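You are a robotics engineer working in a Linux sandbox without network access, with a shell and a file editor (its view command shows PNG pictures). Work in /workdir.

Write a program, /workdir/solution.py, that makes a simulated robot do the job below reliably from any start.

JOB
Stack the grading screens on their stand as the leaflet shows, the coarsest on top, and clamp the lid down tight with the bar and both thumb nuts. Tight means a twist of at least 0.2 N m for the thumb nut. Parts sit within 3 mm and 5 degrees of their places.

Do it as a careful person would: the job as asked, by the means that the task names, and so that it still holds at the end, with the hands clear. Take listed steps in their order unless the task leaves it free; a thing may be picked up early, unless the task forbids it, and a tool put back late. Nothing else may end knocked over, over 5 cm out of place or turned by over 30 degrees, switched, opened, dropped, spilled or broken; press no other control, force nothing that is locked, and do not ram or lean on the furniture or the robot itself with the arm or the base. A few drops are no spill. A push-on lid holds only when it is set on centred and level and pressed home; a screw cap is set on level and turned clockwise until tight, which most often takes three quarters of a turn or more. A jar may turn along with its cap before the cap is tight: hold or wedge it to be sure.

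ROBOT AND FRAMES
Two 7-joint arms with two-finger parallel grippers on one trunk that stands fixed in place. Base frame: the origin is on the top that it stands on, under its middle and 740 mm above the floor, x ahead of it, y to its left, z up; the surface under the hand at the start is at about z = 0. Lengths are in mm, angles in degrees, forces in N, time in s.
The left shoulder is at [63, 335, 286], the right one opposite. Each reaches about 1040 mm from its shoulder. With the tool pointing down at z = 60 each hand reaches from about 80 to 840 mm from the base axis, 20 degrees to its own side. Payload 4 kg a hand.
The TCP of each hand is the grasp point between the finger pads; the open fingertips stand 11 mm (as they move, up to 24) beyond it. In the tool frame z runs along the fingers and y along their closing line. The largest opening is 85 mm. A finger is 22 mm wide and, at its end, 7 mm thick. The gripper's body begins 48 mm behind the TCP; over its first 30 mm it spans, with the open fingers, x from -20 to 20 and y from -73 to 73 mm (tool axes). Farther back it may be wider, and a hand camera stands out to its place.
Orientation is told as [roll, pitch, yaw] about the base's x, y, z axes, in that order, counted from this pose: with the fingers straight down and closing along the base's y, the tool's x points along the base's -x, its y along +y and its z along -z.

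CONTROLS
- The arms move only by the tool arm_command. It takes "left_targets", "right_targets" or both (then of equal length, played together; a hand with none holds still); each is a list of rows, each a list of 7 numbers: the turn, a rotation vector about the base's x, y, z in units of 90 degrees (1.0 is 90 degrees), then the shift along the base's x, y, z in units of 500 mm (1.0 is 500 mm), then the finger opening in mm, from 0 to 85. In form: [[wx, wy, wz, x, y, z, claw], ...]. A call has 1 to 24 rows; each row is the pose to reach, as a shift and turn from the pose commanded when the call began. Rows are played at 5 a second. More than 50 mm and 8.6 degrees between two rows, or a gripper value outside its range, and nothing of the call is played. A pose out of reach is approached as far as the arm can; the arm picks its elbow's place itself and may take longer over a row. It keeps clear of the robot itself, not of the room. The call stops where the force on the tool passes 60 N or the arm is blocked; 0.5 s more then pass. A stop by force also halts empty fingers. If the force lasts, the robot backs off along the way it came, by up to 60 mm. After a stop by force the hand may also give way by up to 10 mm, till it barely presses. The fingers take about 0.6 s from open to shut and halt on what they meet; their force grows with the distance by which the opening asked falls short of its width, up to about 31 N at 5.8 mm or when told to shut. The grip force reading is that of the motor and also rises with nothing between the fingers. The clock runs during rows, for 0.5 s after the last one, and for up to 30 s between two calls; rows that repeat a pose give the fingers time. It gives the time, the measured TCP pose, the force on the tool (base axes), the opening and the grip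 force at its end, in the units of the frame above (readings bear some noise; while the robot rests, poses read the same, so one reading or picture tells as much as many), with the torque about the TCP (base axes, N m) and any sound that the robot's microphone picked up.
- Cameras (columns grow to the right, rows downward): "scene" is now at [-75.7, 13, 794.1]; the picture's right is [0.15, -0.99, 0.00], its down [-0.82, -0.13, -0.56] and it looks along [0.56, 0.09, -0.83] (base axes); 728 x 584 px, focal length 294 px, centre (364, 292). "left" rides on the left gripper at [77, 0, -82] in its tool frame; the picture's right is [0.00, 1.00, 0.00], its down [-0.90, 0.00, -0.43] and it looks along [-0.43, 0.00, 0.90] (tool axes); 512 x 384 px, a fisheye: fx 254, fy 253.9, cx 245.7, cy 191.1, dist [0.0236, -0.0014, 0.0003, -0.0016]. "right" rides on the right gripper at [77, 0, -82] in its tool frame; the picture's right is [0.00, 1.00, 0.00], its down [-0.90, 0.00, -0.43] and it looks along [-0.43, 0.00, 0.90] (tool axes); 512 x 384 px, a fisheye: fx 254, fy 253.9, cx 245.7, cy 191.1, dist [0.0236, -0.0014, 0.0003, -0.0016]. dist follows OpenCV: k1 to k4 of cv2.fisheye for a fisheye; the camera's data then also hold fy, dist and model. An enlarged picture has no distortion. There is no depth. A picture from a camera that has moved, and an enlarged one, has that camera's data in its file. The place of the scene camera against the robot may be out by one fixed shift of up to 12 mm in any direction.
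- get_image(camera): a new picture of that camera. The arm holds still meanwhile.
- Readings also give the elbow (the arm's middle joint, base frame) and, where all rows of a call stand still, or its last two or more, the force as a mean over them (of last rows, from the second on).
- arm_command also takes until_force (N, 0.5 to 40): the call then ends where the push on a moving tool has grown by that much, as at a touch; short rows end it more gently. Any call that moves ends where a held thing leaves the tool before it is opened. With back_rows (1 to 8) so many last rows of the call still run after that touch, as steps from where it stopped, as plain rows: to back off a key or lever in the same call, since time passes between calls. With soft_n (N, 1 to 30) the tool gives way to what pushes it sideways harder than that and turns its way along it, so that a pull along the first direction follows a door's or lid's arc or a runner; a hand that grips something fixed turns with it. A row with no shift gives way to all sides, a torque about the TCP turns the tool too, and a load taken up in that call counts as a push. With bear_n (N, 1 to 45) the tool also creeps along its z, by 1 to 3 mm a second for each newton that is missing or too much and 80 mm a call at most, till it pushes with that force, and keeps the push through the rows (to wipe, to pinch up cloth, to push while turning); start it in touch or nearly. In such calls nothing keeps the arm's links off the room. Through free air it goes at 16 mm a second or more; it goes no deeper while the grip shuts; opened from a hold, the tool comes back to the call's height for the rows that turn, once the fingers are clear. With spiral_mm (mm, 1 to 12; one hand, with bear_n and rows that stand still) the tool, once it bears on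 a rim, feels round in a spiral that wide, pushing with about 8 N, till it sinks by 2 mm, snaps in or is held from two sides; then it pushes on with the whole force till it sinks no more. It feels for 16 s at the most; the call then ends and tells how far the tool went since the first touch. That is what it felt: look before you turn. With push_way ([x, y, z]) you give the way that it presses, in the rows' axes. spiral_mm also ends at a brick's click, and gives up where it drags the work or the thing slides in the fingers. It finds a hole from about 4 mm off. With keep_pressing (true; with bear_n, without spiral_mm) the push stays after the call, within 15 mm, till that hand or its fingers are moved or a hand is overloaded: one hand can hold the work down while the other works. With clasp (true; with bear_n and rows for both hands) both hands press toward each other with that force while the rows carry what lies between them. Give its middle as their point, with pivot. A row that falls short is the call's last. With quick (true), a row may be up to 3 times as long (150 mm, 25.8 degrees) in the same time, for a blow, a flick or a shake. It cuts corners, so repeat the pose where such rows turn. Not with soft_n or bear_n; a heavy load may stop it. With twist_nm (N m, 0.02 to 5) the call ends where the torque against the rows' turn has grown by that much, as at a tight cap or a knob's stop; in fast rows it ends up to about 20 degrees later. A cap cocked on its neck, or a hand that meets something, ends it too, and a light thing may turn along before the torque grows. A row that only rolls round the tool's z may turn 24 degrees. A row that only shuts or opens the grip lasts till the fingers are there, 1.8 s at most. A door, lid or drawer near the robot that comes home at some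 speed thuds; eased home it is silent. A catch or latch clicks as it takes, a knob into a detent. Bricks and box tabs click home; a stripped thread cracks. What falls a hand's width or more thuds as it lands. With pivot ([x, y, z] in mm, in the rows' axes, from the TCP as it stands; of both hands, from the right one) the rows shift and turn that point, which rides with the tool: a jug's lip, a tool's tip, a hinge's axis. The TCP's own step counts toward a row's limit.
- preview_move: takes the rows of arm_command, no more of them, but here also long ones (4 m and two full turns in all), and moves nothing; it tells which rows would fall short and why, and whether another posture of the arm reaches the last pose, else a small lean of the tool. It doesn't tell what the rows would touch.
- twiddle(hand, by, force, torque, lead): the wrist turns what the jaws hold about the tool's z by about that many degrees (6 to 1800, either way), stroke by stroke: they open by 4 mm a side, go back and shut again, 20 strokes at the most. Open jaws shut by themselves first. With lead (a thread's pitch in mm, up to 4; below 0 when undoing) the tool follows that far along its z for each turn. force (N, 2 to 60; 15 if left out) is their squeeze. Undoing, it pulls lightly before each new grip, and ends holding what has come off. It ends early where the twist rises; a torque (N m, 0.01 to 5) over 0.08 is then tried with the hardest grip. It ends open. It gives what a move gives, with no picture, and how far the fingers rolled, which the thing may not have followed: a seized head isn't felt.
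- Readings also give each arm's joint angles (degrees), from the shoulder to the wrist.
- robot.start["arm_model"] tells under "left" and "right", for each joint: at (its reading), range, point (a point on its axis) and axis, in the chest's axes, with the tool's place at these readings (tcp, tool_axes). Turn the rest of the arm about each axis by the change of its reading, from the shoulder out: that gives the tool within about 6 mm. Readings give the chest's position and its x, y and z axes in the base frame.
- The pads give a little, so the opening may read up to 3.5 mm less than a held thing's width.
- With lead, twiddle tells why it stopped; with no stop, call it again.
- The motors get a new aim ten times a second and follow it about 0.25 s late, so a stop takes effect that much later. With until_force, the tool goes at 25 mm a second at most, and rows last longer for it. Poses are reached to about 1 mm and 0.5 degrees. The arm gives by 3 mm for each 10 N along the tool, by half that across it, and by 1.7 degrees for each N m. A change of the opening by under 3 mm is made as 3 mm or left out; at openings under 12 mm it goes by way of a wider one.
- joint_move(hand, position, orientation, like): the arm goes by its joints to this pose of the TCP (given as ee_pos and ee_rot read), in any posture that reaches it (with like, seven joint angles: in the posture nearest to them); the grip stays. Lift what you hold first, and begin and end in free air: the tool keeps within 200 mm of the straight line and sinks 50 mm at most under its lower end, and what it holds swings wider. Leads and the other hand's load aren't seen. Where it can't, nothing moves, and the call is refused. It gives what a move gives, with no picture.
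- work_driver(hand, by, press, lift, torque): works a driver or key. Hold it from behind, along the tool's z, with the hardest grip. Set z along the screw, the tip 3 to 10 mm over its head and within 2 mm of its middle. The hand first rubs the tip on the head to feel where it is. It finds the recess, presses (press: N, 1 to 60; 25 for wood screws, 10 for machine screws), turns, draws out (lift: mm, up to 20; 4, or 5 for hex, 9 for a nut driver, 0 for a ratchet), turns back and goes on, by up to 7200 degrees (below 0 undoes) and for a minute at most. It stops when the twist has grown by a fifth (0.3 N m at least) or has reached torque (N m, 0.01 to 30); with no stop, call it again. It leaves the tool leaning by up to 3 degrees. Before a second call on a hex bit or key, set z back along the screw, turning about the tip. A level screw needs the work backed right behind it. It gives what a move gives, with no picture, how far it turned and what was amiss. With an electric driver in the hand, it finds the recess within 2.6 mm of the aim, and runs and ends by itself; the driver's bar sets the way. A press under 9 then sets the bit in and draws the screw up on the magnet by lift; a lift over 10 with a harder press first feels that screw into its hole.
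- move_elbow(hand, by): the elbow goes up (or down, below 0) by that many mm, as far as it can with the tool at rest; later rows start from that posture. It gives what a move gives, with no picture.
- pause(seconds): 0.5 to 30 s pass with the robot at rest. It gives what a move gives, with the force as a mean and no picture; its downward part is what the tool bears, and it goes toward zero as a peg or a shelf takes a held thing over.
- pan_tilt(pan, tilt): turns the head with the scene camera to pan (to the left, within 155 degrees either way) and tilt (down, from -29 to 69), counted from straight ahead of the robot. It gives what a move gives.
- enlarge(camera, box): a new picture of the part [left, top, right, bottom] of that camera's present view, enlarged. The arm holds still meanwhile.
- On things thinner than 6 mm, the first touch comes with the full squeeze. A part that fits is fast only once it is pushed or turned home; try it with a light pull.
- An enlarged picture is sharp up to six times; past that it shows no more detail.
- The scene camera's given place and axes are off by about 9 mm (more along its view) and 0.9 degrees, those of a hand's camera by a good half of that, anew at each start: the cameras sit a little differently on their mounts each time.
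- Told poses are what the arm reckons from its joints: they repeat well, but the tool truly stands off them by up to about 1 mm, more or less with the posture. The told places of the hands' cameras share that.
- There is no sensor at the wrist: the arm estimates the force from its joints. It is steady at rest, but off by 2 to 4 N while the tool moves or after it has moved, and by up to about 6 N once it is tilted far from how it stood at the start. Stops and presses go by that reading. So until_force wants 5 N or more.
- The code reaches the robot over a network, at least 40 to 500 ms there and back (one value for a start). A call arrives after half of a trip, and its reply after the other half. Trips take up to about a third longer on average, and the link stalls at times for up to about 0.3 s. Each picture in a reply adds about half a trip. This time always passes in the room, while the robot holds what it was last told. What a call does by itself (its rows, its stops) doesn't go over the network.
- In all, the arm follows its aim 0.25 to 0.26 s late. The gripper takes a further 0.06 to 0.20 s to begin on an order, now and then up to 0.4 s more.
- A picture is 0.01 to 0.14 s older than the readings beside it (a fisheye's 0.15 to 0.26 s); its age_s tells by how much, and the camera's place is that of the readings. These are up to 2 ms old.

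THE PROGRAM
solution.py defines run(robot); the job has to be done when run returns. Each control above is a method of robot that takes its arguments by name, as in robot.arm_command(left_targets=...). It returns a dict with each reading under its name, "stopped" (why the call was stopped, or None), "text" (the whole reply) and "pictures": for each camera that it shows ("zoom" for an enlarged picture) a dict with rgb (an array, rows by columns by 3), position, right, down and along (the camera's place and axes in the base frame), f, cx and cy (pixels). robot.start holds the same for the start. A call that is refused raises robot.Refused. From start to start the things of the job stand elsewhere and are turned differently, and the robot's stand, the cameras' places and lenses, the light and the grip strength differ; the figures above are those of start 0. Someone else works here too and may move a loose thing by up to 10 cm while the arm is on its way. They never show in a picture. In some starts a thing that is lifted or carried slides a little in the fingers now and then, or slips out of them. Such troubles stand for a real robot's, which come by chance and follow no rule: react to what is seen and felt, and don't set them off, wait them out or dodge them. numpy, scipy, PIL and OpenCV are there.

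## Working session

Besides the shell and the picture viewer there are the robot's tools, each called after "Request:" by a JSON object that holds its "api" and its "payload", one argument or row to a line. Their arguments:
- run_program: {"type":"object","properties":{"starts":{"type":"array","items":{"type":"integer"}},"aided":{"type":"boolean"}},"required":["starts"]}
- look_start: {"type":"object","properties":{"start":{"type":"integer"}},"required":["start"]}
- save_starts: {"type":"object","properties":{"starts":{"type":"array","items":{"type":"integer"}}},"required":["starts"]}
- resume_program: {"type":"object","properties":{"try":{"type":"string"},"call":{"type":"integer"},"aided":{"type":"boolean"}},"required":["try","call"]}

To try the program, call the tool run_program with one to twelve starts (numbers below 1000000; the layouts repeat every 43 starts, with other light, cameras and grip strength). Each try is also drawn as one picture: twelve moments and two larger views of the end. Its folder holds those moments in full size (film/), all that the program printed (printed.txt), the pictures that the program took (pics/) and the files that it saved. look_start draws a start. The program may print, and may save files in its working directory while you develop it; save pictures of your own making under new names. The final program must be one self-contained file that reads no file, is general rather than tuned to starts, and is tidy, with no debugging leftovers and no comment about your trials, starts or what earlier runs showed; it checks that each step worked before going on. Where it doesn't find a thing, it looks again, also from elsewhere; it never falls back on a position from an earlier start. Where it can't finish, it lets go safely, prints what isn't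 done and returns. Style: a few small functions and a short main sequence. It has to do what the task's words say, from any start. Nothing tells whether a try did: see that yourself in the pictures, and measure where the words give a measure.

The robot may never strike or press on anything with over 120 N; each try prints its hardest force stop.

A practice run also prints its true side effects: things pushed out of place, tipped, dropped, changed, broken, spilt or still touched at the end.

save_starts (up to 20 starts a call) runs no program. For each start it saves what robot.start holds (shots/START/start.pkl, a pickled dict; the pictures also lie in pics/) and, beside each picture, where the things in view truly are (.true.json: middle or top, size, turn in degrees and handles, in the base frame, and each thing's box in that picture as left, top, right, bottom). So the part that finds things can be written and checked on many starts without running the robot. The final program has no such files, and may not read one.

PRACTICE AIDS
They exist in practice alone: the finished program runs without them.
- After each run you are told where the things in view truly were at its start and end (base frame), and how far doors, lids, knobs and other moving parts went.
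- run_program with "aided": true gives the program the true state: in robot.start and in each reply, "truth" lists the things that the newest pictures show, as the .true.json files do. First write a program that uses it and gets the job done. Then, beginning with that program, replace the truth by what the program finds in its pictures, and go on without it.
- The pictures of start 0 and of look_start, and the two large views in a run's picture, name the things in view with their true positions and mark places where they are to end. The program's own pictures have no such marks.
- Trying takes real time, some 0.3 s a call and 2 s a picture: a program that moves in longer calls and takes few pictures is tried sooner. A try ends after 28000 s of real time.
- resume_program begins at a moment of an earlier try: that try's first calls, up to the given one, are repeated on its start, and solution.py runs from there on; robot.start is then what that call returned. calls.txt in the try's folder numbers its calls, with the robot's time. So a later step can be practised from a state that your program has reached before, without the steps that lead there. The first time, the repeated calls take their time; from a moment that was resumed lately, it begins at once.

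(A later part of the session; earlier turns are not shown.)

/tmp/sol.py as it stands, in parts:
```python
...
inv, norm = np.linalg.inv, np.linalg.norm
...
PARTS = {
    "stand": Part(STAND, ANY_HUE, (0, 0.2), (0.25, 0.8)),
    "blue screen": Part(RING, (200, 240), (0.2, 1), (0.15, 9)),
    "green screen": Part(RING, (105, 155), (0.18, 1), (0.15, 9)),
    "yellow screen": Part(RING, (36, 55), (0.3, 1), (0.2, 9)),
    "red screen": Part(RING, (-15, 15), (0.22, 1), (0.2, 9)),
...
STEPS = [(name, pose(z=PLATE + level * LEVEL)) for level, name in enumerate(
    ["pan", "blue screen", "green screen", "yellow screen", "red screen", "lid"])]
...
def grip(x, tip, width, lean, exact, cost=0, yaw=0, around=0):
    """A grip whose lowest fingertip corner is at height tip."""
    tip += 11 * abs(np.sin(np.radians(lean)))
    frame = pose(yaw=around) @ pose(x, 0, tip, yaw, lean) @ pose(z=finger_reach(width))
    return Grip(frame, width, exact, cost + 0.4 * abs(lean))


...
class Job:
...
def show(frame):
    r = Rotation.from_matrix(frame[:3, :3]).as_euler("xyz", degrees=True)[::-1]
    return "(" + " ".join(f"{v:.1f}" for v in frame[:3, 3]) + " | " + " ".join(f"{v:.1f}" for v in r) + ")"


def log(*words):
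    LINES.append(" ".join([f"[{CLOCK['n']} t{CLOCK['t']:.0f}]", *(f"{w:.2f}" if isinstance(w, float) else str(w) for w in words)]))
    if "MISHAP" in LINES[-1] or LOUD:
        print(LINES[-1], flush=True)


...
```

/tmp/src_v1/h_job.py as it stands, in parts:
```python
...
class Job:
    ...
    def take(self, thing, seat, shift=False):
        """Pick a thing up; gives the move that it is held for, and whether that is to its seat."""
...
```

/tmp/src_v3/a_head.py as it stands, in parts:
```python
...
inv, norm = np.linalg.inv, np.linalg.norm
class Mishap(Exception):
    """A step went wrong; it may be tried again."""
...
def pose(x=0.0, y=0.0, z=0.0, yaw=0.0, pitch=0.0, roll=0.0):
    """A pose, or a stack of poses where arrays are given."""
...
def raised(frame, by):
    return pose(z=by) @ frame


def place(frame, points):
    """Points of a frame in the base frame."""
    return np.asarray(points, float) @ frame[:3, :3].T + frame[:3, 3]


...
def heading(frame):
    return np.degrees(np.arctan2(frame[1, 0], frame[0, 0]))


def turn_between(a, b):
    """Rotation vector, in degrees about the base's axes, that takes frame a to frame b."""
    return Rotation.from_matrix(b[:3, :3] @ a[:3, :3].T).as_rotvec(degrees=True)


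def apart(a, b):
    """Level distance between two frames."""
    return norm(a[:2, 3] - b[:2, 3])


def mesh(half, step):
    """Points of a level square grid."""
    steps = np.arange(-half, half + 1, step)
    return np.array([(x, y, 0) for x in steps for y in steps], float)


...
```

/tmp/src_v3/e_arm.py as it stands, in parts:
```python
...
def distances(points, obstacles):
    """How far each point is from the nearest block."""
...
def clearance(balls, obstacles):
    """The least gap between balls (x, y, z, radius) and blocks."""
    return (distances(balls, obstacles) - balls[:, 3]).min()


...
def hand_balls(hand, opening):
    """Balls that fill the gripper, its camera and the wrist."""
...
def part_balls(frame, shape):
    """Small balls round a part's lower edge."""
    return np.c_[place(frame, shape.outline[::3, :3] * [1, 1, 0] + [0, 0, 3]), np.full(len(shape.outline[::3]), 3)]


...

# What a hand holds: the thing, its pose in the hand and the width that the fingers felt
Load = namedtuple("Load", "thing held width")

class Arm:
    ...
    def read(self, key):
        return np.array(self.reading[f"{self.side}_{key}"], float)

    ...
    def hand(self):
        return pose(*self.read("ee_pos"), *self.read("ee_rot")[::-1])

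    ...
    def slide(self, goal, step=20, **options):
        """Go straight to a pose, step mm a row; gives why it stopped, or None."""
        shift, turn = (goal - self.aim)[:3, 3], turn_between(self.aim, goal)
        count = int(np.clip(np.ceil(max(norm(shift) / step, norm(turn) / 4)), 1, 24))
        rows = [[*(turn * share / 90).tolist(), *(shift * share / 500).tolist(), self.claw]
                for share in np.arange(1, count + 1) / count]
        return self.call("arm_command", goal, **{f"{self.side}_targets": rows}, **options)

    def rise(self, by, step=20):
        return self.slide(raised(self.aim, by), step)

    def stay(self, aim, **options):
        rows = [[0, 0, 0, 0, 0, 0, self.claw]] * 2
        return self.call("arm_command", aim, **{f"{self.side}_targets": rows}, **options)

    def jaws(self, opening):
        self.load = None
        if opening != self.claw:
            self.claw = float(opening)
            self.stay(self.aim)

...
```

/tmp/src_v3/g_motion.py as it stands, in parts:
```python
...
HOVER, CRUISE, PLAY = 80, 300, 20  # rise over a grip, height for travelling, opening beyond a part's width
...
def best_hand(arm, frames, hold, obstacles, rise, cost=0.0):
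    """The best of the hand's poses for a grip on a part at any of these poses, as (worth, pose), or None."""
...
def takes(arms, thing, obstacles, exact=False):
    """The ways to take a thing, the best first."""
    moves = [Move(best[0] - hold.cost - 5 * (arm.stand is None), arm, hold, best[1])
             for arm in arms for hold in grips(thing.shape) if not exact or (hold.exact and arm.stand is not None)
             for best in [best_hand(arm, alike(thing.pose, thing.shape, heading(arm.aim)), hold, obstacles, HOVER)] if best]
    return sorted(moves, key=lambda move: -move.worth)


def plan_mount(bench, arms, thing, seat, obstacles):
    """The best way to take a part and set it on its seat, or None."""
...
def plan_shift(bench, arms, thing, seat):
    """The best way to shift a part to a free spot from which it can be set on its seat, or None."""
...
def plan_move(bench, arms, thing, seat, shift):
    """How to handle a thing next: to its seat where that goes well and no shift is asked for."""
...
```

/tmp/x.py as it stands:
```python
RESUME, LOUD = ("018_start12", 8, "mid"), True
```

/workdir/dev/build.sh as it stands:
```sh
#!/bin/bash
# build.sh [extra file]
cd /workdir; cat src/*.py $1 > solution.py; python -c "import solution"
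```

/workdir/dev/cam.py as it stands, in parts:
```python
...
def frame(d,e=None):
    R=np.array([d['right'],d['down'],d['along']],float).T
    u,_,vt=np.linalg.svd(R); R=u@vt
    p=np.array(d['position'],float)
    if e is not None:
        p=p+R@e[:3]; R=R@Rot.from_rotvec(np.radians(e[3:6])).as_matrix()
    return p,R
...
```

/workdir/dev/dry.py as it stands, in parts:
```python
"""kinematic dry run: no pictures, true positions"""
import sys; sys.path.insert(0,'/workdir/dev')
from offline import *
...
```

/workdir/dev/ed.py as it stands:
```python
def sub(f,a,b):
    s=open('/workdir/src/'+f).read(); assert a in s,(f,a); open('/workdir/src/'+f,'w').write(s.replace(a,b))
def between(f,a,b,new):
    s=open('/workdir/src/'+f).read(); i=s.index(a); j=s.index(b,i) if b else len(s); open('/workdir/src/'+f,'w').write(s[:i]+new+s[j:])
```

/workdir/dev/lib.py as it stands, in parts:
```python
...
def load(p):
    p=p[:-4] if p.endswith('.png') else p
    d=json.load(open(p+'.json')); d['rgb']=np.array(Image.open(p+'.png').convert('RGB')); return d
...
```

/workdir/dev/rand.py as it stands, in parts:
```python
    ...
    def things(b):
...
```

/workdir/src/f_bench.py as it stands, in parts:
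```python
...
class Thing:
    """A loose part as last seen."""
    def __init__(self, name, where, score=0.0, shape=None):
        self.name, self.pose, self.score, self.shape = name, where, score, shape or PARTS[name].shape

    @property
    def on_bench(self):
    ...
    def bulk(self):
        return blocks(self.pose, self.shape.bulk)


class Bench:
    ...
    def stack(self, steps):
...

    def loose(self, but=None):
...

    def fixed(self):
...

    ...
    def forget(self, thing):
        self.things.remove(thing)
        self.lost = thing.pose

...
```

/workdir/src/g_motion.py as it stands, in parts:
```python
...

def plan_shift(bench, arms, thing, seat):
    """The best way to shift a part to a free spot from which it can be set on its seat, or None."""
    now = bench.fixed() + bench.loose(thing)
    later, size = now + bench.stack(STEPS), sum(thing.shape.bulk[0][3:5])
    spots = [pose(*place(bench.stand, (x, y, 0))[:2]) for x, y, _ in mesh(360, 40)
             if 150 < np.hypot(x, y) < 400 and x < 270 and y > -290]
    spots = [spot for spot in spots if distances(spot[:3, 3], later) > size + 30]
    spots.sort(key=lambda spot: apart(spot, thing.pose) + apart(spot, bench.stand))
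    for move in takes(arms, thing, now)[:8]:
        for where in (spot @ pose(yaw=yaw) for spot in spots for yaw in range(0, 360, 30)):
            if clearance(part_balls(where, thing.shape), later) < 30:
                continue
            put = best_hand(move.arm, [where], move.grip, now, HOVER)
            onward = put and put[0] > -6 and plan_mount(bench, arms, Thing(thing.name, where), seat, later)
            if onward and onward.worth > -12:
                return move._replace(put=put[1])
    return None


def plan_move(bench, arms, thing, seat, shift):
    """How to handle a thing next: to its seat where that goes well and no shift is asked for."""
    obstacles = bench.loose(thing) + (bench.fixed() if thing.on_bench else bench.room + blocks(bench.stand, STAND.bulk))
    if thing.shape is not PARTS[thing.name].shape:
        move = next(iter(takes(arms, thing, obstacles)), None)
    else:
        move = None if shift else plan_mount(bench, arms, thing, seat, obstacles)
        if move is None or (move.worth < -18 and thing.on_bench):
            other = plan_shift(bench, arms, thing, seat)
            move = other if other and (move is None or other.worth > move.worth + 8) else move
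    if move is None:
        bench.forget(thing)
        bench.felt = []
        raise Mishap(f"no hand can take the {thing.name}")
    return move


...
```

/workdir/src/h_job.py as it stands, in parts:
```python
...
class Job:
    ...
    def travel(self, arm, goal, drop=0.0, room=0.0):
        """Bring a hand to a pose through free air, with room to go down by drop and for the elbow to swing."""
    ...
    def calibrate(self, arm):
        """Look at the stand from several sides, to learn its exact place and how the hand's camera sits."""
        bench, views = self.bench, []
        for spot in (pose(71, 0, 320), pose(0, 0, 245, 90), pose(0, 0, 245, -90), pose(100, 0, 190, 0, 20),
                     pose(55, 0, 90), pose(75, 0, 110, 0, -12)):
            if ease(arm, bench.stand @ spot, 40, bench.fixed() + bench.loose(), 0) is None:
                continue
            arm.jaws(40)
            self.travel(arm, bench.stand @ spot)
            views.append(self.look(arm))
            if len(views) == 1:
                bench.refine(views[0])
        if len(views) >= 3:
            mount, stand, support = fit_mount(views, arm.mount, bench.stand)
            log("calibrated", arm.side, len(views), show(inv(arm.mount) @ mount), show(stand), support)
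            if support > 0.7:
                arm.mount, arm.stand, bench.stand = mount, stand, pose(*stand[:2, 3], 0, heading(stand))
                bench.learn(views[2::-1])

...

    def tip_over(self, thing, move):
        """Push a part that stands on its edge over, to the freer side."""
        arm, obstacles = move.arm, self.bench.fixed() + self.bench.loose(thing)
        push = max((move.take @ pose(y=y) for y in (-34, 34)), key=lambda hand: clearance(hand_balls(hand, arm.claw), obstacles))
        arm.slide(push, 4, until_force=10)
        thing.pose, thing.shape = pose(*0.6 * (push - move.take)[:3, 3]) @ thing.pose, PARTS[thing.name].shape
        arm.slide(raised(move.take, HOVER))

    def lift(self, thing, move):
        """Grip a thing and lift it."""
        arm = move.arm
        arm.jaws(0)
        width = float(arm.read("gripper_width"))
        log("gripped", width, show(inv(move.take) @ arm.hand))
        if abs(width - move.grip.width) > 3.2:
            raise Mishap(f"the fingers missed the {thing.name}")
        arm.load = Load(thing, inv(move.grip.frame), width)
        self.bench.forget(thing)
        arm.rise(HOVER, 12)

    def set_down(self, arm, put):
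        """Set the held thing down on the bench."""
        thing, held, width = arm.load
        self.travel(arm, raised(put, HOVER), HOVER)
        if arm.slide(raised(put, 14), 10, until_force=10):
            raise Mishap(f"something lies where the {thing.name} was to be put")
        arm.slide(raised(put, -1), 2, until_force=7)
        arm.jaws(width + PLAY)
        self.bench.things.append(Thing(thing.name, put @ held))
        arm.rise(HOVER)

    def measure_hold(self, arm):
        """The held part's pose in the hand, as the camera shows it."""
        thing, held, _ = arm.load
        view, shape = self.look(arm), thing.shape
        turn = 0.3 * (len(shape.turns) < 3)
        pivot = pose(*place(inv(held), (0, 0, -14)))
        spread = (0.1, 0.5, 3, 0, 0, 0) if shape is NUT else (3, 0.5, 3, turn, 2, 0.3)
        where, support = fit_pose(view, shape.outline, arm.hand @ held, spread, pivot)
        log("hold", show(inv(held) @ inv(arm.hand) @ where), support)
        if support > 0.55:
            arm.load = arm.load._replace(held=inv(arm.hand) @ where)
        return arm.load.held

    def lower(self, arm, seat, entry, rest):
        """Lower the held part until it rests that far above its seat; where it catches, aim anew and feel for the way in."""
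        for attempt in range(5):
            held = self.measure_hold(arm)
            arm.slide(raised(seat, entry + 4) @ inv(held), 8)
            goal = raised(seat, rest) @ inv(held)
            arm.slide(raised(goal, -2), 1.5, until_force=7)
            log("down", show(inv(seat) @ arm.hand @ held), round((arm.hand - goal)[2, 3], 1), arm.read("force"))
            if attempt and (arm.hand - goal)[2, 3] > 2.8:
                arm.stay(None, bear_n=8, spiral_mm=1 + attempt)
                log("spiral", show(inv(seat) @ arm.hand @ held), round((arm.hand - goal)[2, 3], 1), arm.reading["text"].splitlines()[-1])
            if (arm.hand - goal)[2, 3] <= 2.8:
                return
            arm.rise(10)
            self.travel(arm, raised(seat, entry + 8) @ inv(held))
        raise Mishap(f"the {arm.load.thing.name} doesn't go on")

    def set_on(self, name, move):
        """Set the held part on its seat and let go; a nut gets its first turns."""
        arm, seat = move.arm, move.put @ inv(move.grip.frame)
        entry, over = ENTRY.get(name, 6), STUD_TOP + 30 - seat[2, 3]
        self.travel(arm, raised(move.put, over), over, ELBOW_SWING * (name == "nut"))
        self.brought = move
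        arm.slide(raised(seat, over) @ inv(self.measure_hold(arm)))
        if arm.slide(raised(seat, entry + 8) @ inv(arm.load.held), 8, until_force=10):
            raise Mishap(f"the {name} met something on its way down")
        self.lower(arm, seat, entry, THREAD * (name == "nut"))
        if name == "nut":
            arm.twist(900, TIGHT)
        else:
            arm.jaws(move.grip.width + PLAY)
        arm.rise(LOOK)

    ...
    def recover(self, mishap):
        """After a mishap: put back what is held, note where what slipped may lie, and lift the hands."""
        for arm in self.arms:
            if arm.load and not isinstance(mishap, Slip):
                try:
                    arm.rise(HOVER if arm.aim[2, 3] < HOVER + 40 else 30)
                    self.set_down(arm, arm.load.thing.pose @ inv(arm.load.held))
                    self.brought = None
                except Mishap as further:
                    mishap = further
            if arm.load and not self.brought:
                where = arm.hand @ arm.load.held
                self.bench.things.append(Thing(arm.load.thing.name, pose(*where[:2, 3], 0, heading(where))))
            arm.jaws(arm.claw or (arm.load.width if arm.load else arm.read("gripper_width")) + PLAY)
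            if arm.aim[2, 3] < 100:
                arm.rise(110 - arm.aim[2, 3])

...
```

View /tmp/m.png

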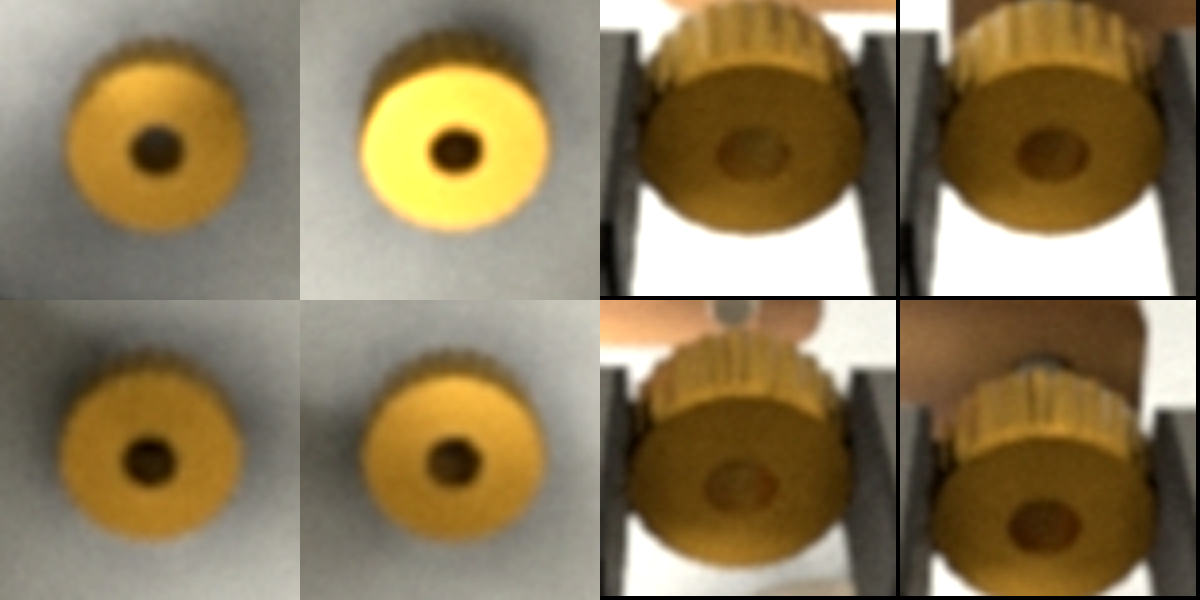

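```bash
cd /workdir; cat > /tmp/e.py <<'E'
import sys; sys.path.insert(0,'/workdir/dev')
from ed import *
sub('a_head.py','''def turn_between(''','''def flat(frame):
    """The level pose on the bench under a frame."""
    return pose(*frame[:2, 3], 0, heading(frame))


def turn_between(''')
sub('f_bench.py','''shape or PARTS[name].shape
''','''shape or PARTS[name].shape
        self.top = np.array([0.0, 0.0, 1.0])  # the way that its proper top faces, as far as is known
''')
sub('e_arm.py','''# What a hand holds: the thing, its pose in the hand and the width that the fingers felt
Load = namedtuple("Load", "thing held width")''','''# What a hand holds: the thing, its pose in the hand, the width that the fingers felt and where the hand took it
Load = namedtuple("Load", "thing held width take")''')
between('g_motion.py','def plan_shift(','def plan_move(','''def plan_shift(bench, arms, thing, seat):
    """The best way to shift a part to a free spot from which it can be set on its seat, or None.

    A nut that lies upside down is stood on its rim there.
    """
    now = bench.fixed() + bench.loose(thing)
    later, size, upend = now + bench.stack(STEPS), sum(thing.shape.bulk[0][3:5]), thing.top[2] < -0.5
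    spots = [pose(*place(bench.stand, (x, y, 0))[:2]) for x, y, _ in mesh(360, 40)
             if 150 < np.hypot(x, y) < 400 and x < 270 and y > -290]
    spots = [spot for spot in spots if distances(spot[:3, 3], later) > size + 30 + 40 * upend]
    spots.sort(key=lambda spot: apart(spot, thing.pose) + apart(spot, bench.stand))
    for move in [move for move in takes(arms, thing, now) if not upend or abs(move.take[2, 0]) > 0.45][:8]:
        turn = pose(z=14.5, pitch=80 * np.sign(move.take[2, 0])) @ pose(z=-7) if upend else np.eye(4)
        for where in (spot @ pose(yaw=yaw) for spot in spots for yaw in range(0, 360, 30)):
            if clearance(part_balls(where, thing.shape), later) < 30:
                continue
            put = best_hand(move.arm, [where @ turn], move.grip, now, HOVER)
            onward = put and put[0] > -6 and plan_mount(bench, arms, Thing(thing.name, where), seat, later)
            if onward and onward.worth > -12:
                return move._replace(put=put[1])
    return None


''')
sub('g_motion.py','''move = None if shift else plan_mount''','''move = None if shift or thing.top[2] < -0.5 else plan_mount''')
between('h_job.py','    def tip_over(','    def measure_hold(','''    def tip_over(self, thing, move):
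        """Push a part that stands on its edge over: top up where that is known, else to the freer side."""
        arm, obstacles = move.arm, self.bench.fixed() + self.bench.loose(thing)
        push = max((move.take @ pose(y=y) for y in (-34, 34)),
                   key=lambda hand: clearance(hand_balls(hand, arm.claw), obstacles) - 9 * thing.top @ hand[:3, 3])
        arm.slide(push, 4, until_force=10)
        thing.pose, thing.shape = pose(*0.6 * (push - move.take)[:3, 3]) @ thing.pose, PARTS[thing.name].shape
        arm.slide(raised(move.take, HOVER))

    def lift(self, thing, move):
        """Grip a thing and lift it."""
        arm = move.arm
        arm.jaws(0)
        width = float(arm.read("gripper_width"))
        log("gripped", width, show(inv(move.take) @ arm.hand))
        if abs(width - move.grip.width) > 3.2:
            raise Mishap(f"the fingers missed the {thing.name}")
        arm.load = Load(thing, inv(move.grip.frame), width, move.take)
        self.bench.forget(thing)
        arm.rise(HOVER, 12)

    def set_down(self, arm, put):
        """Set the held thing down."""
        thing, where = arm.load.thing, put @ arm.load.held
        self.travel(arm, raised(put, HOVER), HOVER)
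        if arm.slide(raised(put, 14), 10, until_force=10):
            raise Mishap(f"something lies where the {thing.name} was to be put")
        arm.slide(raised(put, -1), 2, until_force=7)
        arm.jaws(arm.load.width + PLAY)
        thing.pose, thing.top = where if where[2, 2] > 0.5 else flat(where), where[:3, 2] * thing.top[2]
        self.bench.things.append(thing)
        arm.rise(HOVER)

''')
sub('h_job.py','thing, held, _ = arm.load','thing, held = arm.load[:2]')
between('h_job.py','    def lower(','    def set_on(','''    def lower(self, arm, seat, entry, rest):
        """Lower the held part until it rests that far above its seat; where it catches, aim anew and feel for the way in."""
        thing, caught = arm.load.thing, min((entry - rest) / 2, 3)
        for attempt in range(5):
            held = self.measure_hold(arm)
            arm.slide(raised(seat, entry + 4) @ inv(held), 8)
            goal = raised(seat, rest) @ inv(held)
            arm.slide(raised(goal, -2 - rest / 2), 1.5, until_force=7)
            log("down", show(inv(seat) @ arm.hand @ held), round((arm.hand - goal)[2, 3], 1), arm.read("force"))
            if attempt and (arm.hand - goal)[2, 3] > caught:
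                arm.stay(None, bear_n=8, spiral_mm=1 + attempt)
                log("spiral", show(inv(seat) @ arm.hand @ held), round((arm.hand - goal)[2, 3], 1), arm.reading["text"].splitlines()[-1])
            if rest and (arm.hand - goal)[2, 3] < -rest / 2:
                thing.top = np.array([0.0, 0.0, -1.0])
                raise Mishap("the nut meets no thread this way up")
            if (arm.hand - goal)[2, 3] <= caught:
                return
            arm.rise(10)
            self.travel(arm, raised(seat, entry + 8) @ inv(held))
        raise Mishap(f"the {thing.name} doesn't go on")

''')
sub('h_job.py','self.set_down(arm, arm.load.thing.pose @ inv(arm.load.held))','self.set_down(arm, arm.load.take)')
sub('h_job.py','''                where = arm.hand @ arm.load.held
                self.bench.things.append(Thing(arm.load.thing.name, pose(*where[:2, 3], 0, heading(where))))
''','''                self.bench.things.append(Thing(arm.load.thing.name, flat(arm.hand @ arm.load.held)))
''')
sub('h_job.py','pose(*stand[:2, 3], 0, heading(stand))','flat(stand)')
E
python /tmp/e.py; echo 'RESUME, LOUD = ("018_start12", 8, "mid"), False' > /tmp/x.py; dev/build.sh /tmp/x.py
```

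```text
(no output)
```

Request:
{"api": "resume_program", "payload": {
  "try": "018_start12",
  "call": 298,
  "aided": true
}}

```text
start 12: the program ran to its end; ended at 1360 s after 127 calls; force stops 0; side effects: none; picture: runs/020_start12/film.png
truly, at the start (base frame, mm): catch pan middle [403.0, -396.0, 16.0], turned -108.0 degrees; blue grading screen middle [173.0, -46.0, 16.0], turned 78.0 degrees; green grading screen middle [346.0, -564.0, 16.0], turned 109.0 degrees; yellow grading screen middle [497.0, 0.0, 16.0], turned 174.0 degrees; red grading screen middle [226.0, -391.0, 16.0], turned 166.0 degrees; screen lid middle [301.0, 137.0, 12.0], turned 161.0 degrees; clamp bar middle [511.0, -157.0, 7.0], turned 36.0 degrees; thumb nut middle [387.0, -77.0, 7.0], turned 89.0 degrees; thumb nut middle [157.0, -561.0, 7.0], turned 85.0 degrees; grading leaflet middle [640.0, -450.0, 133.0], turned -90.0 degrees; worn ring burr middle [646.0, 270.0, 11.0], turned -90.0 degrees
truly, at the end (base frame, mm): catch pan middle [329.0, -210.0, 32.0], turned -90.0 degrees; blue grading screen middle [329.0, -210.0, 58.0], turned -90.0 degrees; green grading screen middle [328.0, -210.0, 84.0], turned -90.0 degrees; yellow grading screen middle [329.0, -210.0, 110.0], turned -90.0 degrees; red grading screen middle [328.0, -210.0, 136.0], turned -90.0 degrees; screen lid middle [346.0, -210.0, 158.0], turned -124.0 degrees; clamp bar middle [346.0, -211.0, 177.0], turned 90.0 degrees; thumb nut middle [346.0, -136.0, 191.0], turned -12.0 degrees; thumb nut middle [346.0, -284.0, 191.0], turned 114.0 degrees; scrap tray middle [306.0, 290.0, 11.0], turned -90.0 degrees; grading leaflet middle [640.0, -450.0, 133.0], turned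 -90.0 degrees; burr nut middle [276.0, 470.0, 7.0], turned -90.0 degrees; hopper lid middle [466.0, 430.0, 14.0], turned -90.0 degrees
[51 t1013] MISHAP nut: the nut meets no thread this way up
```

```bash
cd /workdir; cut -c1-170 runs/020_start12/log.txt
```

```text
[0 t0] STEP 8 nut
[16 t939] take nut right True 0.00 (448.8 -307.6 25.4 | 135.0 0.0 0.0) (346.4 -284.3 208.5 | -180.0 -0.1 -0.1)
[20 t948] inspect nut True (448.8 -305.6 -0.0 | 93.1 -0.0 -0.0) 0.70 0.90 TOPPLED
[20 t948] take nut right False -7.50 (448.8 -305.6 42.5 | 93.1 -0.0 -0.0) False
[25 t959] inspect nut True (448.4 -304.9 -0.0 | 91.8 -0.0 0.0) 0.61 0.91 TOPPLED
[29 t970] take nut right True 0.00 (468.8 -304.3 25.4 | 46.8 0.0 0.0) (346.4 -284.3 208.5 | -180.0 -0.1 -0.1)
[34 t979] inspect nut True (474.3 -313.6 0.0 | 0.0 -0.0 0.0) 0.91 0.88 False
[34 t979] take nut right True 0.00 (474.3 -313.6 25.4 | 30.0 -0.0 0.0) (346.4 -284.3 208.5 | -180.0 -0.1 -0.1)
[37 t983] inspect nut True (474.3 -313.7 0.0 | 0.0 0.0 0.0) 0.91 0.81 False
[40 t991] gripped 27.30 (0.2 0.1 -0.0 | -0.1 -0.2 -0.0)
[45 t1004] hold (0.0 0.4 -0.2 | -0.0 0.0 -0.0) 0.91
[49 t1009] hold (0.0 -0.1 0.2 | -0.0 0.0 -0.0) 0.98
[51 t1013] down (-0.3 -0.3 2.4 | 0.1 0.2 -0.1) -5.60 [ 0.  -0.8 -0.5]
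[51 t1013] MISHAP nut: the nut meets no thread this way up
[58 t1034] take nut right False -12.00 (469.6 -321.3 27.8 | -120.0 30.0 -0.0) (506.1 -111.1 27.1 | -90.0 -50.0 0.0)
[63 t1052] inspect nut True (475.8 -313.0 0.0 | -0.0 0.0 -0.0) 0.88 0.97 False
[66 t1061] gripped 27.30 (-0.1 -0.1 -0.4 | -0.3 0.1 0.0)
[73 t1080] take nut right True 0.00 (506.1 -136.9 25.4 | -90.0 0.0 0.0) (346.4 -284.3 208.5 | -180.0 -0.1 -0.1)
[77 t1087] inspect nut True (505.8 -126.6 -0.0 | 0.4 0.0 0.0) 0.88 0.60 TOPPLED
[77 t1087] take nut right False 0.00 (505.8 -126.6 42.5 | -179.6 -0.0 -0.0) False
[81 t1096] inspect nut True (505.3 -127.8 0.0 | 1.4 0.0 -0.0) 0.64 0.95 TOPPLED
[85 t1107] take nut right True 0.00 (504.8 -107.4 25.4 | -178.6 -0.0 0.0) (346.4 -284.3 208.5 | -180.0 -0.1 -0.1)
[89 t1111] inspect nut True (506.7 -110.1 0.0 | -0.0 0.0 -0.0) 0.95 0.73 False
[92 t1120] gripped 27.30 (0.2 -0.2 -0.2 | 0.0 0.0 -0.2)
[97 t1129] hold (0.0 0.1 -1.0 | -0.0 0.0 -0.0) 0.94
[101 t1133] hold (0.0 0.1 -0.2 | -0.0 0.0 -0.0) 0.98
[103 t1138] down (-0.2 -0.2 9.1 | -0.0 0.1 -0.1) 1.10 [ 1.  -0.4 -0.3]
[104 t1199] twiddle None 870.00 (345.8 -283.8 215.8 | 29.5 0.1 -0.4) [  15.     4.1    6.1  120.8   -0.1   55.  -159.3]
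[109 t1212] check nut True (0.0 -0.0 5.3 | -0.0 0.0 0.0) 0.92
[111 t1278] twiddle None 870.00 (345.4 -284.4 210.2 | 30.0 -0.2 -0.2) [  16.2    4.4    7.7  121.7   -0.6   53.6 -158. ]
[116 t1291] check nut True (-0.0 0.0 1.9 | -0.0 0.0 0.0) 0.86
[118 t1336] twiddle the twist at the wrist rose to the torque asked for 420.00 (345.9 -284.0 208.2 | 171.2 -0.1 0.0) [ 10.    5.1   1.2 121.4  -0.1  53.6 -17.5]
[123 t1342] check nut True (0.0 -0.0 0.9 | -0.0 0.0 0.0) 0.82
[125 t1357] twiddle the twist at the wrist rose to the torque asked for 1.00 (346.8 -284.0 209.5 | 171.8 -0.1 0.0) [ 10.1   5.1   1.4 121.2  -0.2  53.9 -16.9]
```

```bash
cd /workdir; cat > /tmp/x.py <<'E'
RESUME, LOUD = ("018_start6", 4), False
real_hold = Job.measure_hold
def biased(job, arm):
    keep = arm.load
    held = real_hold(job, arm)
    arm.load = keep
    step = len(job.bench.mounted)
    dx, dy = {4: (2.5, 3), 5: (-3, 2.5), 6: (1.5, 2.5), 7: (2.5, 0.5), 8: (-2, -2.2)}[step]
    return pose(dx, dy) @ held
Job.measure_hold = biased
E
dev/build.sh /tmp/x.py
```

```text
(no output)
```

Request:
{"api": "resume_program", "payload": {
  "try": "018_start6",
  "call": 136,
  "aided": true
}}

```text
start 6: the program ran to its end; ended at 917 s after 414 calls; force stops 0; side effects: none; picture: runs/021_start6/film.png
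truly, at the start (base frame, mm): catch pan middle [170.0, -30.0, 16.0], turned -91.0 degrees; blue grading screen middle [253.0, 204.0, 16.0], turned -99.0 degrees; green grading screen middle [373.0, -310.0, 16.0], turned -80.0 degrees; yellow grading screen middle [513.0, 197.0, 16.0], turned -91.0 degrees; red grading screen middle [259.0, -165.0, 16.0], turned -78.0 degrees; screen lid middle [239.0, 337.0, 12.0], turned 177.0 degrees; clamp bar middle [538.0, 44.0, 7.0], turned -175.0 degrees; thumb nut middle [140.0, 57.0, 7.0], turned -41.0 degrees; thumb nut middle [419.0, -150.0, 7.0], turned 170.0 degrees
truly, at the end (base frame, mm): catch pan middle [329.0, -9.0, 32.0], turned -90.0 degrees; blue grading screen middle [329.0, -8.0, 58.0], turned -90.0 degrees; green grading screen middle [329.0, -8.0, 84.0], turned -90.0 degrees; yellow grading screen middle [328.0, -7.0, 110.0], turned -90.0 degrees; red grading screen middle [328.0, -7.0, 136.0], turned -89.0 degrees; screen lid middle [345.0, -6.0, 158.0], turned 143.0 degrees; clamp bar middle [538.0, 44.0, 7.0], turned -175.0 degrees; thumb nut middle [140.0, 57.0, 7.0], turned -41.0 degrees; thumb nut middle [419.0, -150.0, 7.0], turned 170.0 degrees; grading leaflet middle [631.0, -240.0, 133.0], turned -91.0 degrees
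[23 t344] MISHAP red screen: the red screen doesn't sit on the stand
[47 t386] MISHAP red screen: the red screen doesn't sit on the stand
[99 t470] MISHAP lid: the lid doesn't sit on the stand
[120 t500] MISHAP lid: the lid doesn't sit on the stand
[141 t531] MISHAP lid: the lid doesn't sit on the stand
[162 t560] MISHAP lid: the lid doesn't sit on the stand
[183 t590] MISHAP lid: the lid doesn't sit on the stand
[204 t619] MISHAP lid: the lid doesn't sit on the stand
[225 t649] MISHAP lid: the lid doesn't sit on the stand
[246 t679] MISHAP lid: the lid doesn't sit on the stand
[267 t708] MISHAP lid: the lid doesn't sit on the stand
[288 t738] MISHAP lid: the lid doesn't sit on the stand
[309 t767] MISHAP lid: the lid doesn't sit on the stand
[330 t797] MISHAP lid: the lid doesn't sit on the stand
[351 t827] MISHAP lid: the lid doesn't sit on the stand
[372 t857] MISHAP lid: the lid doesn't sit on the stand
[393 t886] MISHAP lid: the lid doesn't sit on the stand
[414 t917] MISHAP lid: the lid doesn't sit on the stand
Traceback (most recent call last):
  File "solution.py", line 1306, in run
    experiment(resumed(spy)) if RESUME else real_run(spy)
    ~~~~~~~~~~^^^^^^^^^^^^^^
  File "solution.py", line 1299, in experiment
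    job.mount(name, seat)
    ~~~~~~~~~^^^^^^^^^^^^
  File "solution.py", line 1269, in snap_mount
    real_mount(job, name, seat)
    ~~~~~~~~~~^^^^^^^^^^^^^^^^^
  File "solution.py", line 1205, in mount
    raise Mishap(f"the {name} is not in place")
<run_path>.Mishap: the lid is not in place
```

```bash
cd /workdir; grep -v "take \|inspect\|gripped" runs/021_start6/log.txt | cut -c1-250
```

```text
[0 t0] STEP 4 red screen
[12 t328] hold (0.2 0.1 0.8 | -0.0 1.9 0.0) 0.97
[16 t335] hold (0.2 0.0 0.8 | -0.0 1.8 0.0) 0.97
[18 t339] down (-0.6 0.4 1.8 | 0.1 0.9 -0.0) 0.70 [-1.7 -1.   4.8]
[23 t344] check red screen True (-4.7 -2.9 3.4 | 0.1 4.8 -3.5) 0.96
[23 t344] MISHAP red screen: the red screen doesn't sit on the stand
[36 t370] hold (-0.2 -0.1 -0.6 | 0.2 -1.5 0.1) 0.98
[40 t377] hold (-0.2 -0.1 -0.6 | 0.1 -1.5 0.1) 0.99
[42 t381] down (-0.0 -0.2 2.5 | 0.0 0.2 -0.5) 2.20 [-0.6  0.1 -0.6]
[47 t386] check red screen True (-1.9 -3.5 3.0 | -0.6 1.9 -3.7) 0.94
[47 t386] MISHAP red screen: the red screen doesn't sit on the stand
[58 t403] hold (-0.6 -0.2 0.8 | 0.1 -0.5 -0.0) 0.97
[62 t410] hold (-0.6 -0.2 0.8 | 0.0 -0.4 0.0) 0.95
[64 t415] down (-0.6 -0.2 3.2 | 0.0 0.1 -0.1) 3.00 [-0.2  0.6 -1.2]
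[68 t418] hold (-0.8 -0.3 2.1 | -0.1 0.5 -0.1) 0.96
[70 t422] down (-0.8 -0.1 2.5 | 0.1 0.4 -0.3) 2.10 [-0.1 -0.6  0.6]
[75 t427] check red screen True (0.0 -2.1 -0.0 | -0.4 -1.2 -0.2) 0.98
[75 t427] STEP 5 lid
[88 t456] hold (0.1 0.1 -1.4 | 0.0 0.4 0.1) 0.92
[92 t462] hold (0.2 0.1 -1.4 | 0.0 0.3 0.1) 0.89
[94 t466] down (-0.8 0.1 -1.2 | 0.2 0.2 0.0) -1.20 [-0.8  0.1  3.4]
[99 t470] check lid True (2.8 -2.4 -1.3 | -0.0 -0.7 0.0) 0.91
[99 t470] MISHAP lid: the lid doesn't sit on the stand
[109 t486] hold (-0.2 0.0 0.1 | -0.0 1.4 0.1) 0.88
[113 t492] hold (-0.4 0.0 -0.0 | -0.0 1.8 0.1) 0.84
[115 t495] down (-0.4 -0.4 -1.1 | 0.1 0.3 -0.0) -1.20 [-1.  -0.6  4.4]
[120 t500] check lid True (2.9 -2.7 -1.4 | -0.0 -0.7 0.3) 0.92
[120 t500] MISHAP lid: the lid doesn't sit on the stand
[130 t516] hold (-0.4 0.0 -6.5 | -0.0 0.6 0.1) 0.89
[134 t522] hold (-0.4 0.0 -6.5 | -0.0 0.6 0.1) 0.94
[136 t526] down (-0.1 -0.1 -1.2 | -0.0 0.3 0.0) -1.20 [ 0.1 -0.1  1.8]
[141 t531] check lid True (3.1 -2.7 -1.4 | -0.0 -0.7 0.1) 0.91
[141 t531] MISHAP lid: the lid doesn't sit on the stand
[151 t546] hold (-0.2 0.0 0.0 | 0.0 0.8 0.0) 0.90
[155 t552] hold (-0.3 0.0 0.1 | 0.0 0.6 0.0) 0.87
[157 t556] down (-0.0 -0.4 -1.4 | -0.0 -0.1 0.1) -1.40 [-1.3 -0.6  4.5]
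[162 t560] check lid True (3.4 -2.6 -1.5 | 0.0 -0.8 0.2) 0.93
[162 t560] MISHAP lid: the lid doesn't sit on the stand
[172 t575] hold (-0.6 0.0 0.0 | -0.0 0.9 0.1) 0.85
[176 t581] hold (-0.7 0.0 0.1 | -0.0 1.2 0.0) 0.89
[178 t585] down (-0.0 -0.6 -1.1 | -0.1 0.3 -0.1) -1.10 [-1.   0.7  2.6]
[183 t590] check lid True (3.4 -3.0 -1.4 | -0.0 -0.9 0.0) 0.93
[183 t590] MISHAP lid: the lid doesn't sit on the stand
[193 t605] hold (-0.8 0.0 -0.0 | 0.0 1.3 -0.0) 0.89
[197 t611] hold (-0.7 0.0 -3.7 | -0.0 1.1 0.0) 0.91
[199 t615] down (-0.2 -0.1 -1.2 | -0.1 0.1 0.1) -1.20 [0.1 0.2 3.6]
[204 t619] check lid True (3.2 -2.3 -1.2 | -0.0 -1.0 0.0) 0.91
[204 t619] MISHAP lid: the lid doesn't sit on the stand
[214 t635] hold (-0.0 0.0 0.1 | 0.0 1.1 0.1) 0.88
[218 t641] hold (-0.0 0.0 0.1 | -0.0 1.1 0.1) 0.84
[220 t644] down (-0.1 -0.0 -1.0 | -0.0 0.2 0.1) -1.00 [-1.  -0.3  3.7]
[225 t649] check lid True (3.3 -2.5 -1.3 | -0.0 -1.0 -0.1) 0.92
[225 t649] MISHAP lid: the lid doesn't sit on the stand
[235 t664] hold (-0.5 0.0 0.0 | -0.0 1.1 0.1) 0.90
[239 t670] hold (-0.4 0.0 0.1 | -0.0 0.9 0.1) 0.92
[241 t674] down (-0.1 0.0 -1.2 | -0.1 0.0 0.1) -1.20 [-0.1 -0.6  1.3]
[246 t679] check lid True (2.8 -2.6 -1.3 | -0.0 -0.6 0.2) 0.92
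[246 t679] MISHAP lid: the lid doesn't sit on the stand
[256 t694] hold (-0.4 0.0 0.0 | -0.0 0.7 0.1) 0.87
[260 t700] hold (-0.5 0.0 0.0 | -0.0 1.0 0.1) 0.92
[262 t704] down (-0.1 0.1 -1.2 | -0.1 0.2 0.1) -1.20 [-0.8  0.1  3.5]
[267 t708] check lid True (3.4 -2.3 -1.6 | -0.0 -0.8 0.3) 0.90
[267 t708] MISHAP lid: the lid doesn't sit on the stand
[277 t723] hold (-0.5 0.0 0.1 | -0.0 0.6 -0.0) 0.86
[281 t729] hold (-0.6 0.0 0.1 | -0.0 0.9 -0.1) 0.92
[283 t733] down (0.1 -0.0 -1.3 | -0.0 0.3 0.1) -1.30 [0.1 0.5 0.9]
[288 t738] check lid True (3.3 -2.7 -1.3 | 0.0 -0.8 0.2) 0.89
[288 t738] MISHAP lid: the lid doesn't sit on the stand
[298 t753] hold (-0.5 0.0 -0.1 | -0.0 1.1 0.1) 0.89
[302 t759] hold (-0.6 0.0 -0.1 | -0.0 1.4 0.1) 0.91
[304 t762] down (-0.2 -0.0 -0.9 | -0.1 0.1 -0.0) -0.90 [-0.4  0.   2.6]
[309 t767] check lid True (3.2 -2.8 -1.4 | 0.0 -0.8 0.4) 0.93
[309 t767] MISHAP lid: the lid doesn't sit on the stand
[319 t783] hold (-0.2 0.0 0.0 | -0.0 1.0 0.1) 0.88
[323 t789] hold (-0.2 0.0 0.1 | -0.0 0.9 0.2) 0.90
[325 t792] down (-0.4 -0.3 -1.3 | -0.1 0.1 0.0) -1.30 [ 0.2 -0.5  2.9]
[330 t797] check lid True (3.0 -2.8 -1.3 | -0.0 -0.8 0.1) 0.91
[330 t797] MISHAP lid: the lid doesn't sit on the stand
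[340 t812] hold (-0.2 0.0 0.1 | -0.0 0.8 0.1) 0.87
[344 t819] hold (-0.3 0.0 0.1 | -0.0 0.8 0.1) 0.91
[346 t822] down (0.2 -0.1 -1.2 | -0.1 0.1 0.0) -1.20 [-0.2  1.2  3.1]
[351 t827] check lid True (3.5 -2.4 -1.6 | 0.0 -0.6 0.4) 0.92
[351 t827] MISHAP lid: the lid doesn't sit on the stand
[361 t843] hold (-0.2 0.0 0.0 | -0.0 1.0 0.1) 0.88
[365 t848] hold (-0.4 0.0 0.0 | -0.0 1.4 0.1) 0.90
[367 t852] down (-0.2 -0.2 -1.2 | -0.3 0.2 0.0) -1.20 [1.3 0.2 3.8]
[372 t857] check lid True (3.1 -2.5 -1.3 | 0.0 -0.7 0.3) 0.92
[372 t857] MISHAP lid: the lid doesn't sit on the stand
[382 t872] hold (-0.3 0.0 0.1 | -0.0 1.0 0.1) 0.88
[386 t878] hold (-0.3 0.0 0.1 | 0.0 0.9 0.1) 0.90
[388 t882] down (-0.0 -0.1 -1.2 | 0.1 0.0 0.0) -1.20 [-0.7  0.4  4.1]
[393 t886] check lid True (3.5 -2.3 -1.3 | 0.0 -0.4 0.3) 0.92
[393 t886] MISHAP lid: the lid doesn't sit on the stand
[403 t902] hold (-0.4 0.0 0.1 | -0.0 0.9 0.0) 0.89
[407 t908] hold (-0.4 0.0 0.0 | -0.0 1.1 0.0) 0.91
[409 t912] down (-0.2 -0.4 -1.3 | -0.0 0.3 0.1) -1.30 [ 0.  -0.3  3.4]
[414 t917] check lid True (3.2 -3.1 -1.1 | -0.0 -0.9 0.0) 0.92
[414 t917] MISHAP lid: the lid doesn't sit on the stand
```

```bash
cd /workdir; sed -i 's/("018_start6", 4)/("018_start6", 6)/; s/6: (1.5, 2.5)/6: (0.5, 3.0)/' /tmp/x.py; dev/build.sh /tmp/x.py; grep -h "^\[.*check [a-z ]* True" runs/018_start*/log.txt | grep -v nut | python -c "
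import sys,numpy as np,collections
D=collections.defaultdict(list)
for l in sys.stdin:
    n=l.split('check ')[1].split(' True')[0].split()[-1]; v=l.split('(')[1].split(')')[0].replace('|','').split(); D[n].append(list(map(float,v)))
for n,v in D.items():
    v=np.array(v); print(n,len(v),'mean',v.mean(0).round(2),'sd',v.std(0).round(2),'max xy',np.sort(np.hypot(v[:,0],v[:,1]))[-3:].round(1),'max rot',np.linalg.norm(v[:,3:],axis=1).max().round(1))
"
```

```text
pan 12 mean [ 0.36 -0.11  0.3   0.34 -0.37 -0.06] sd [0.44 0.35 0.22 0.18 0.64 0.27] max xy [0.8 0.9 1.1] max rot 1.6
screen 48 mean [ 0.26  0.04  0.19 -0.   -0.92 -0.13] sd [0.77 0.38 0.25 0.16 0.35 0.19] max xy [1.3 1.4 2.1] max rot 1.9
lid 12 mean [ 0.28 -0.12 -1.23  0.   -0.4   0.37] sd [0.44 0.28 0.4  0.   0.29 0.34] max xy [0.5 1.  1.4] max rot 1.1
bar 12 mean [ 0.46 -0.02 -0.17  0.   -0.05 -0.17] sd [0.51 0.28 0.35 0.16 0.5  0.4 ] max xy [1.  1.1 1.2] max rot 1.0
```

Request:
{"api": "resume_program", "payload": {
  "try": "018_start6",
  "call": 185,
  "aided": true
}}

```text
start 6: the program ran to its end; ended at 1033 s after 144 calls; force stops 0; side effects: none; picture: runs/022_start6/film.png
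truly, at the start (base frame, mm): catch pan middle [170.0, -30.0, 16.0], turned -91.0 degrees; blue grading screen middle [253.0, 204.0, 16.0], turned -99.0 degrees; green grading screen middle [373.0, -310.0, 16.0], turned -80.0 degrees; yellow grading screen middle [513.0, 197.0, 16.0], turned -91.0 degrees; red grading screen middle [259.0, -165.0, 16.0], turned -78.0 degrees; screen lid middle [239.0, 337.0, 12.0], turned 177.0 degrees; clamp bar middle [538.0, 44.0, 7.0], turned -175.0 degrees; thumb nut middle [140.0, 57.0, 7.0], turned -41.0 degrees; thumb nut middle [419.0, -150.0, 7.0], turned 170.0 degrees
truly, at the end (base frame, mm): catch pan middle [329.0, -10.0, 32.0], turned -90.0 degrees; blue grading screen middle [329.0, -10.0, 58.0], turned -90.0 degrees; green grading screen middle [328.0, -11.0, 84.0], turned -89.0 degrees; yellow grading screen middle [328.0, -10.0, 110.0], turned -90.0 degrees; red grading screen middle [328.0, -10.0, 136.0], turned -90.0 degrees; screen lid middle [346.0, -10.0, 158.0], turned -138.0 degrees; clamp bar middle [345.0, -10.0, 177.0], turned -90.0 degrees; thumb nut middle [346.0, 64.0, 191.0], turned 35.0 degrees; thumb nut middle [346.0, -84.0, 191.0], turned -160.0 degrees; grading leaflet middle [631.0, -240.0, 133.0], turned -91.0 degrees; scrap tray middle [306.0, 490.0, 11.0], turned -90.0 degrees
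```

```bash
cd /workdir; grep -v "take \|inspect\|gripped\|hold" runs/022_start6/log.txt | cut -c1-330 | head -50
```

```text
[0 t0] STEP 6 bar
[23 t434] down (0.2 0.3 25.9 | 0.1 -0.2 0.1) 25.90 [ 0.3 -0.3  1.4]
[29 t441] down (-0.2 0.2 25.8 | 0.1 -0.0 0.2) 25.80 [-0.1 -0.2  1.3]
[30 t446]   STOP arm_command stopped in row 2 (left hand): it sank and bears again, or is held from two sides; the commanded pose is now the measured one
[30 t446] spiral (0.2 2.0 -0.0 | 0.1 0.8 0.4) -0.00 stopped in row 2 (left hand): it sank and bears again, or is held from two sides; the commanded pose is now the measured one
[36 t453] check bar True (-0.3 -0.9 0.1 | 0.0 -0.7 0.4) 0.87
[36 t453] STEP 7 nut
[56 t492] down (1.0 0.4 10.9 | -0.0 -0.2 -0.0) 2.90 [-1.4  0.   1.1]
[62 t498] down (0.1 0.2 11.6 | -0.0 -0.3 -0.0) 3.60 [-1.9 -1.   1.8]
[63 t516] spiral (1.2 0.6 7.2 | 1.1 -0.3 0.2) -0.80 head pan, tilt: [9.5, 64.3]
[64 t580] twiddle None 870.00 (346.7 64.1 213.8 | 30.4 0.4 0.6) [  86.8   37.1   56.9   87.3  -32.5   73.5 -175.1]
[70 t592] check nut True (0.0 0.0 4.4 | 0.0 0.0 -0.0) 0.93
[72 t659] twiddle None 870.00 (346.2 63.8 211.4 | 30.2 -0.2 0.3) [  87.4   36.9   56.9   88.2  -32.2   72.3 -175.5]
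[78 t671] check nut True (0.0 0.0 1.7 | 0.0 0.0 -0.0) 0.87
[80 t717] twiddle the twist at the wrist rose to the torque asked for 395.00 (346.0 63.9 208.9 | -174.5 -0.1 0.1) [ 60.8  29.   10.8  86.8  -5.8  64.9 -43.3]
[85 t722] check nut True (0.0 0.1 0.8 | -0.0 0.0 -0.0) 0.90
[87 t741] twiddle the twist at the wrist rose to the torque asked for 58.00 (346.1 64.1 209.8 | 152.0 0.0 -0.1) [ 57.8  28.7   6.1  86.9  -3.2  64.5 -79. ]
[89 t743] STEP 8 nut
[108 t773] down (-0.1 0.1 12.1 | 0.1 0.2 -0.0) 4.10 [-0.6  0.5  1.2]
[114 t780] down (0.0 -0.1 12.0 | 0.1 0.2 -0.0) 4.00 [-0.9 -0.6  1.5]
[115 t797] spiral (-1.0 -2.3 7.1 | 0.8 0.0 -0.1) -0.90 head pan, tilt: [9.5, 64.3]
[116 t864] twiddle None 900.00 (346.3 -84.3 214.7 | 0.9 0.0 0.7) [  95.4   36.5   86.8  109.   -39.2   73.  -175.2]
[123 t878] check nut True (-0.0 0.0 4.9 | 0.0 -0.0 0.0) 0.79
[125 t948] twiddle None 900.00 (346.4 -83.9 211.4 | 0.5 -0.7 0.3) [  96.1   37.3   87.3  109.5  -39.7   72.3 -175.4]
[132 t962] check nut True (-0.0 -0.0 1.9 | -0.0 0.0 0.0) 0.87
[134 t999] twiddle the twist at the wrist rose to the torque asked for 332.00 (345.6 -84.7 210.3 | 49.5 0.1 0.4) [  94.3   34.6   82.8  109.   -36.9   70.8 -129.5]
[140 t1015] check nut True (-0.0 0.0 0.8 | -0.0 0.0 -0.0) 0.79
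[142 t1030] twiddle the twist at the wrist rose to the torque asked for 2.00 (346.3 -84.1 210.1 | 169.1 0.0 0.1) [ 40.8  15.7   0.4 107.3  -0.1  57.1 -51.2]
```

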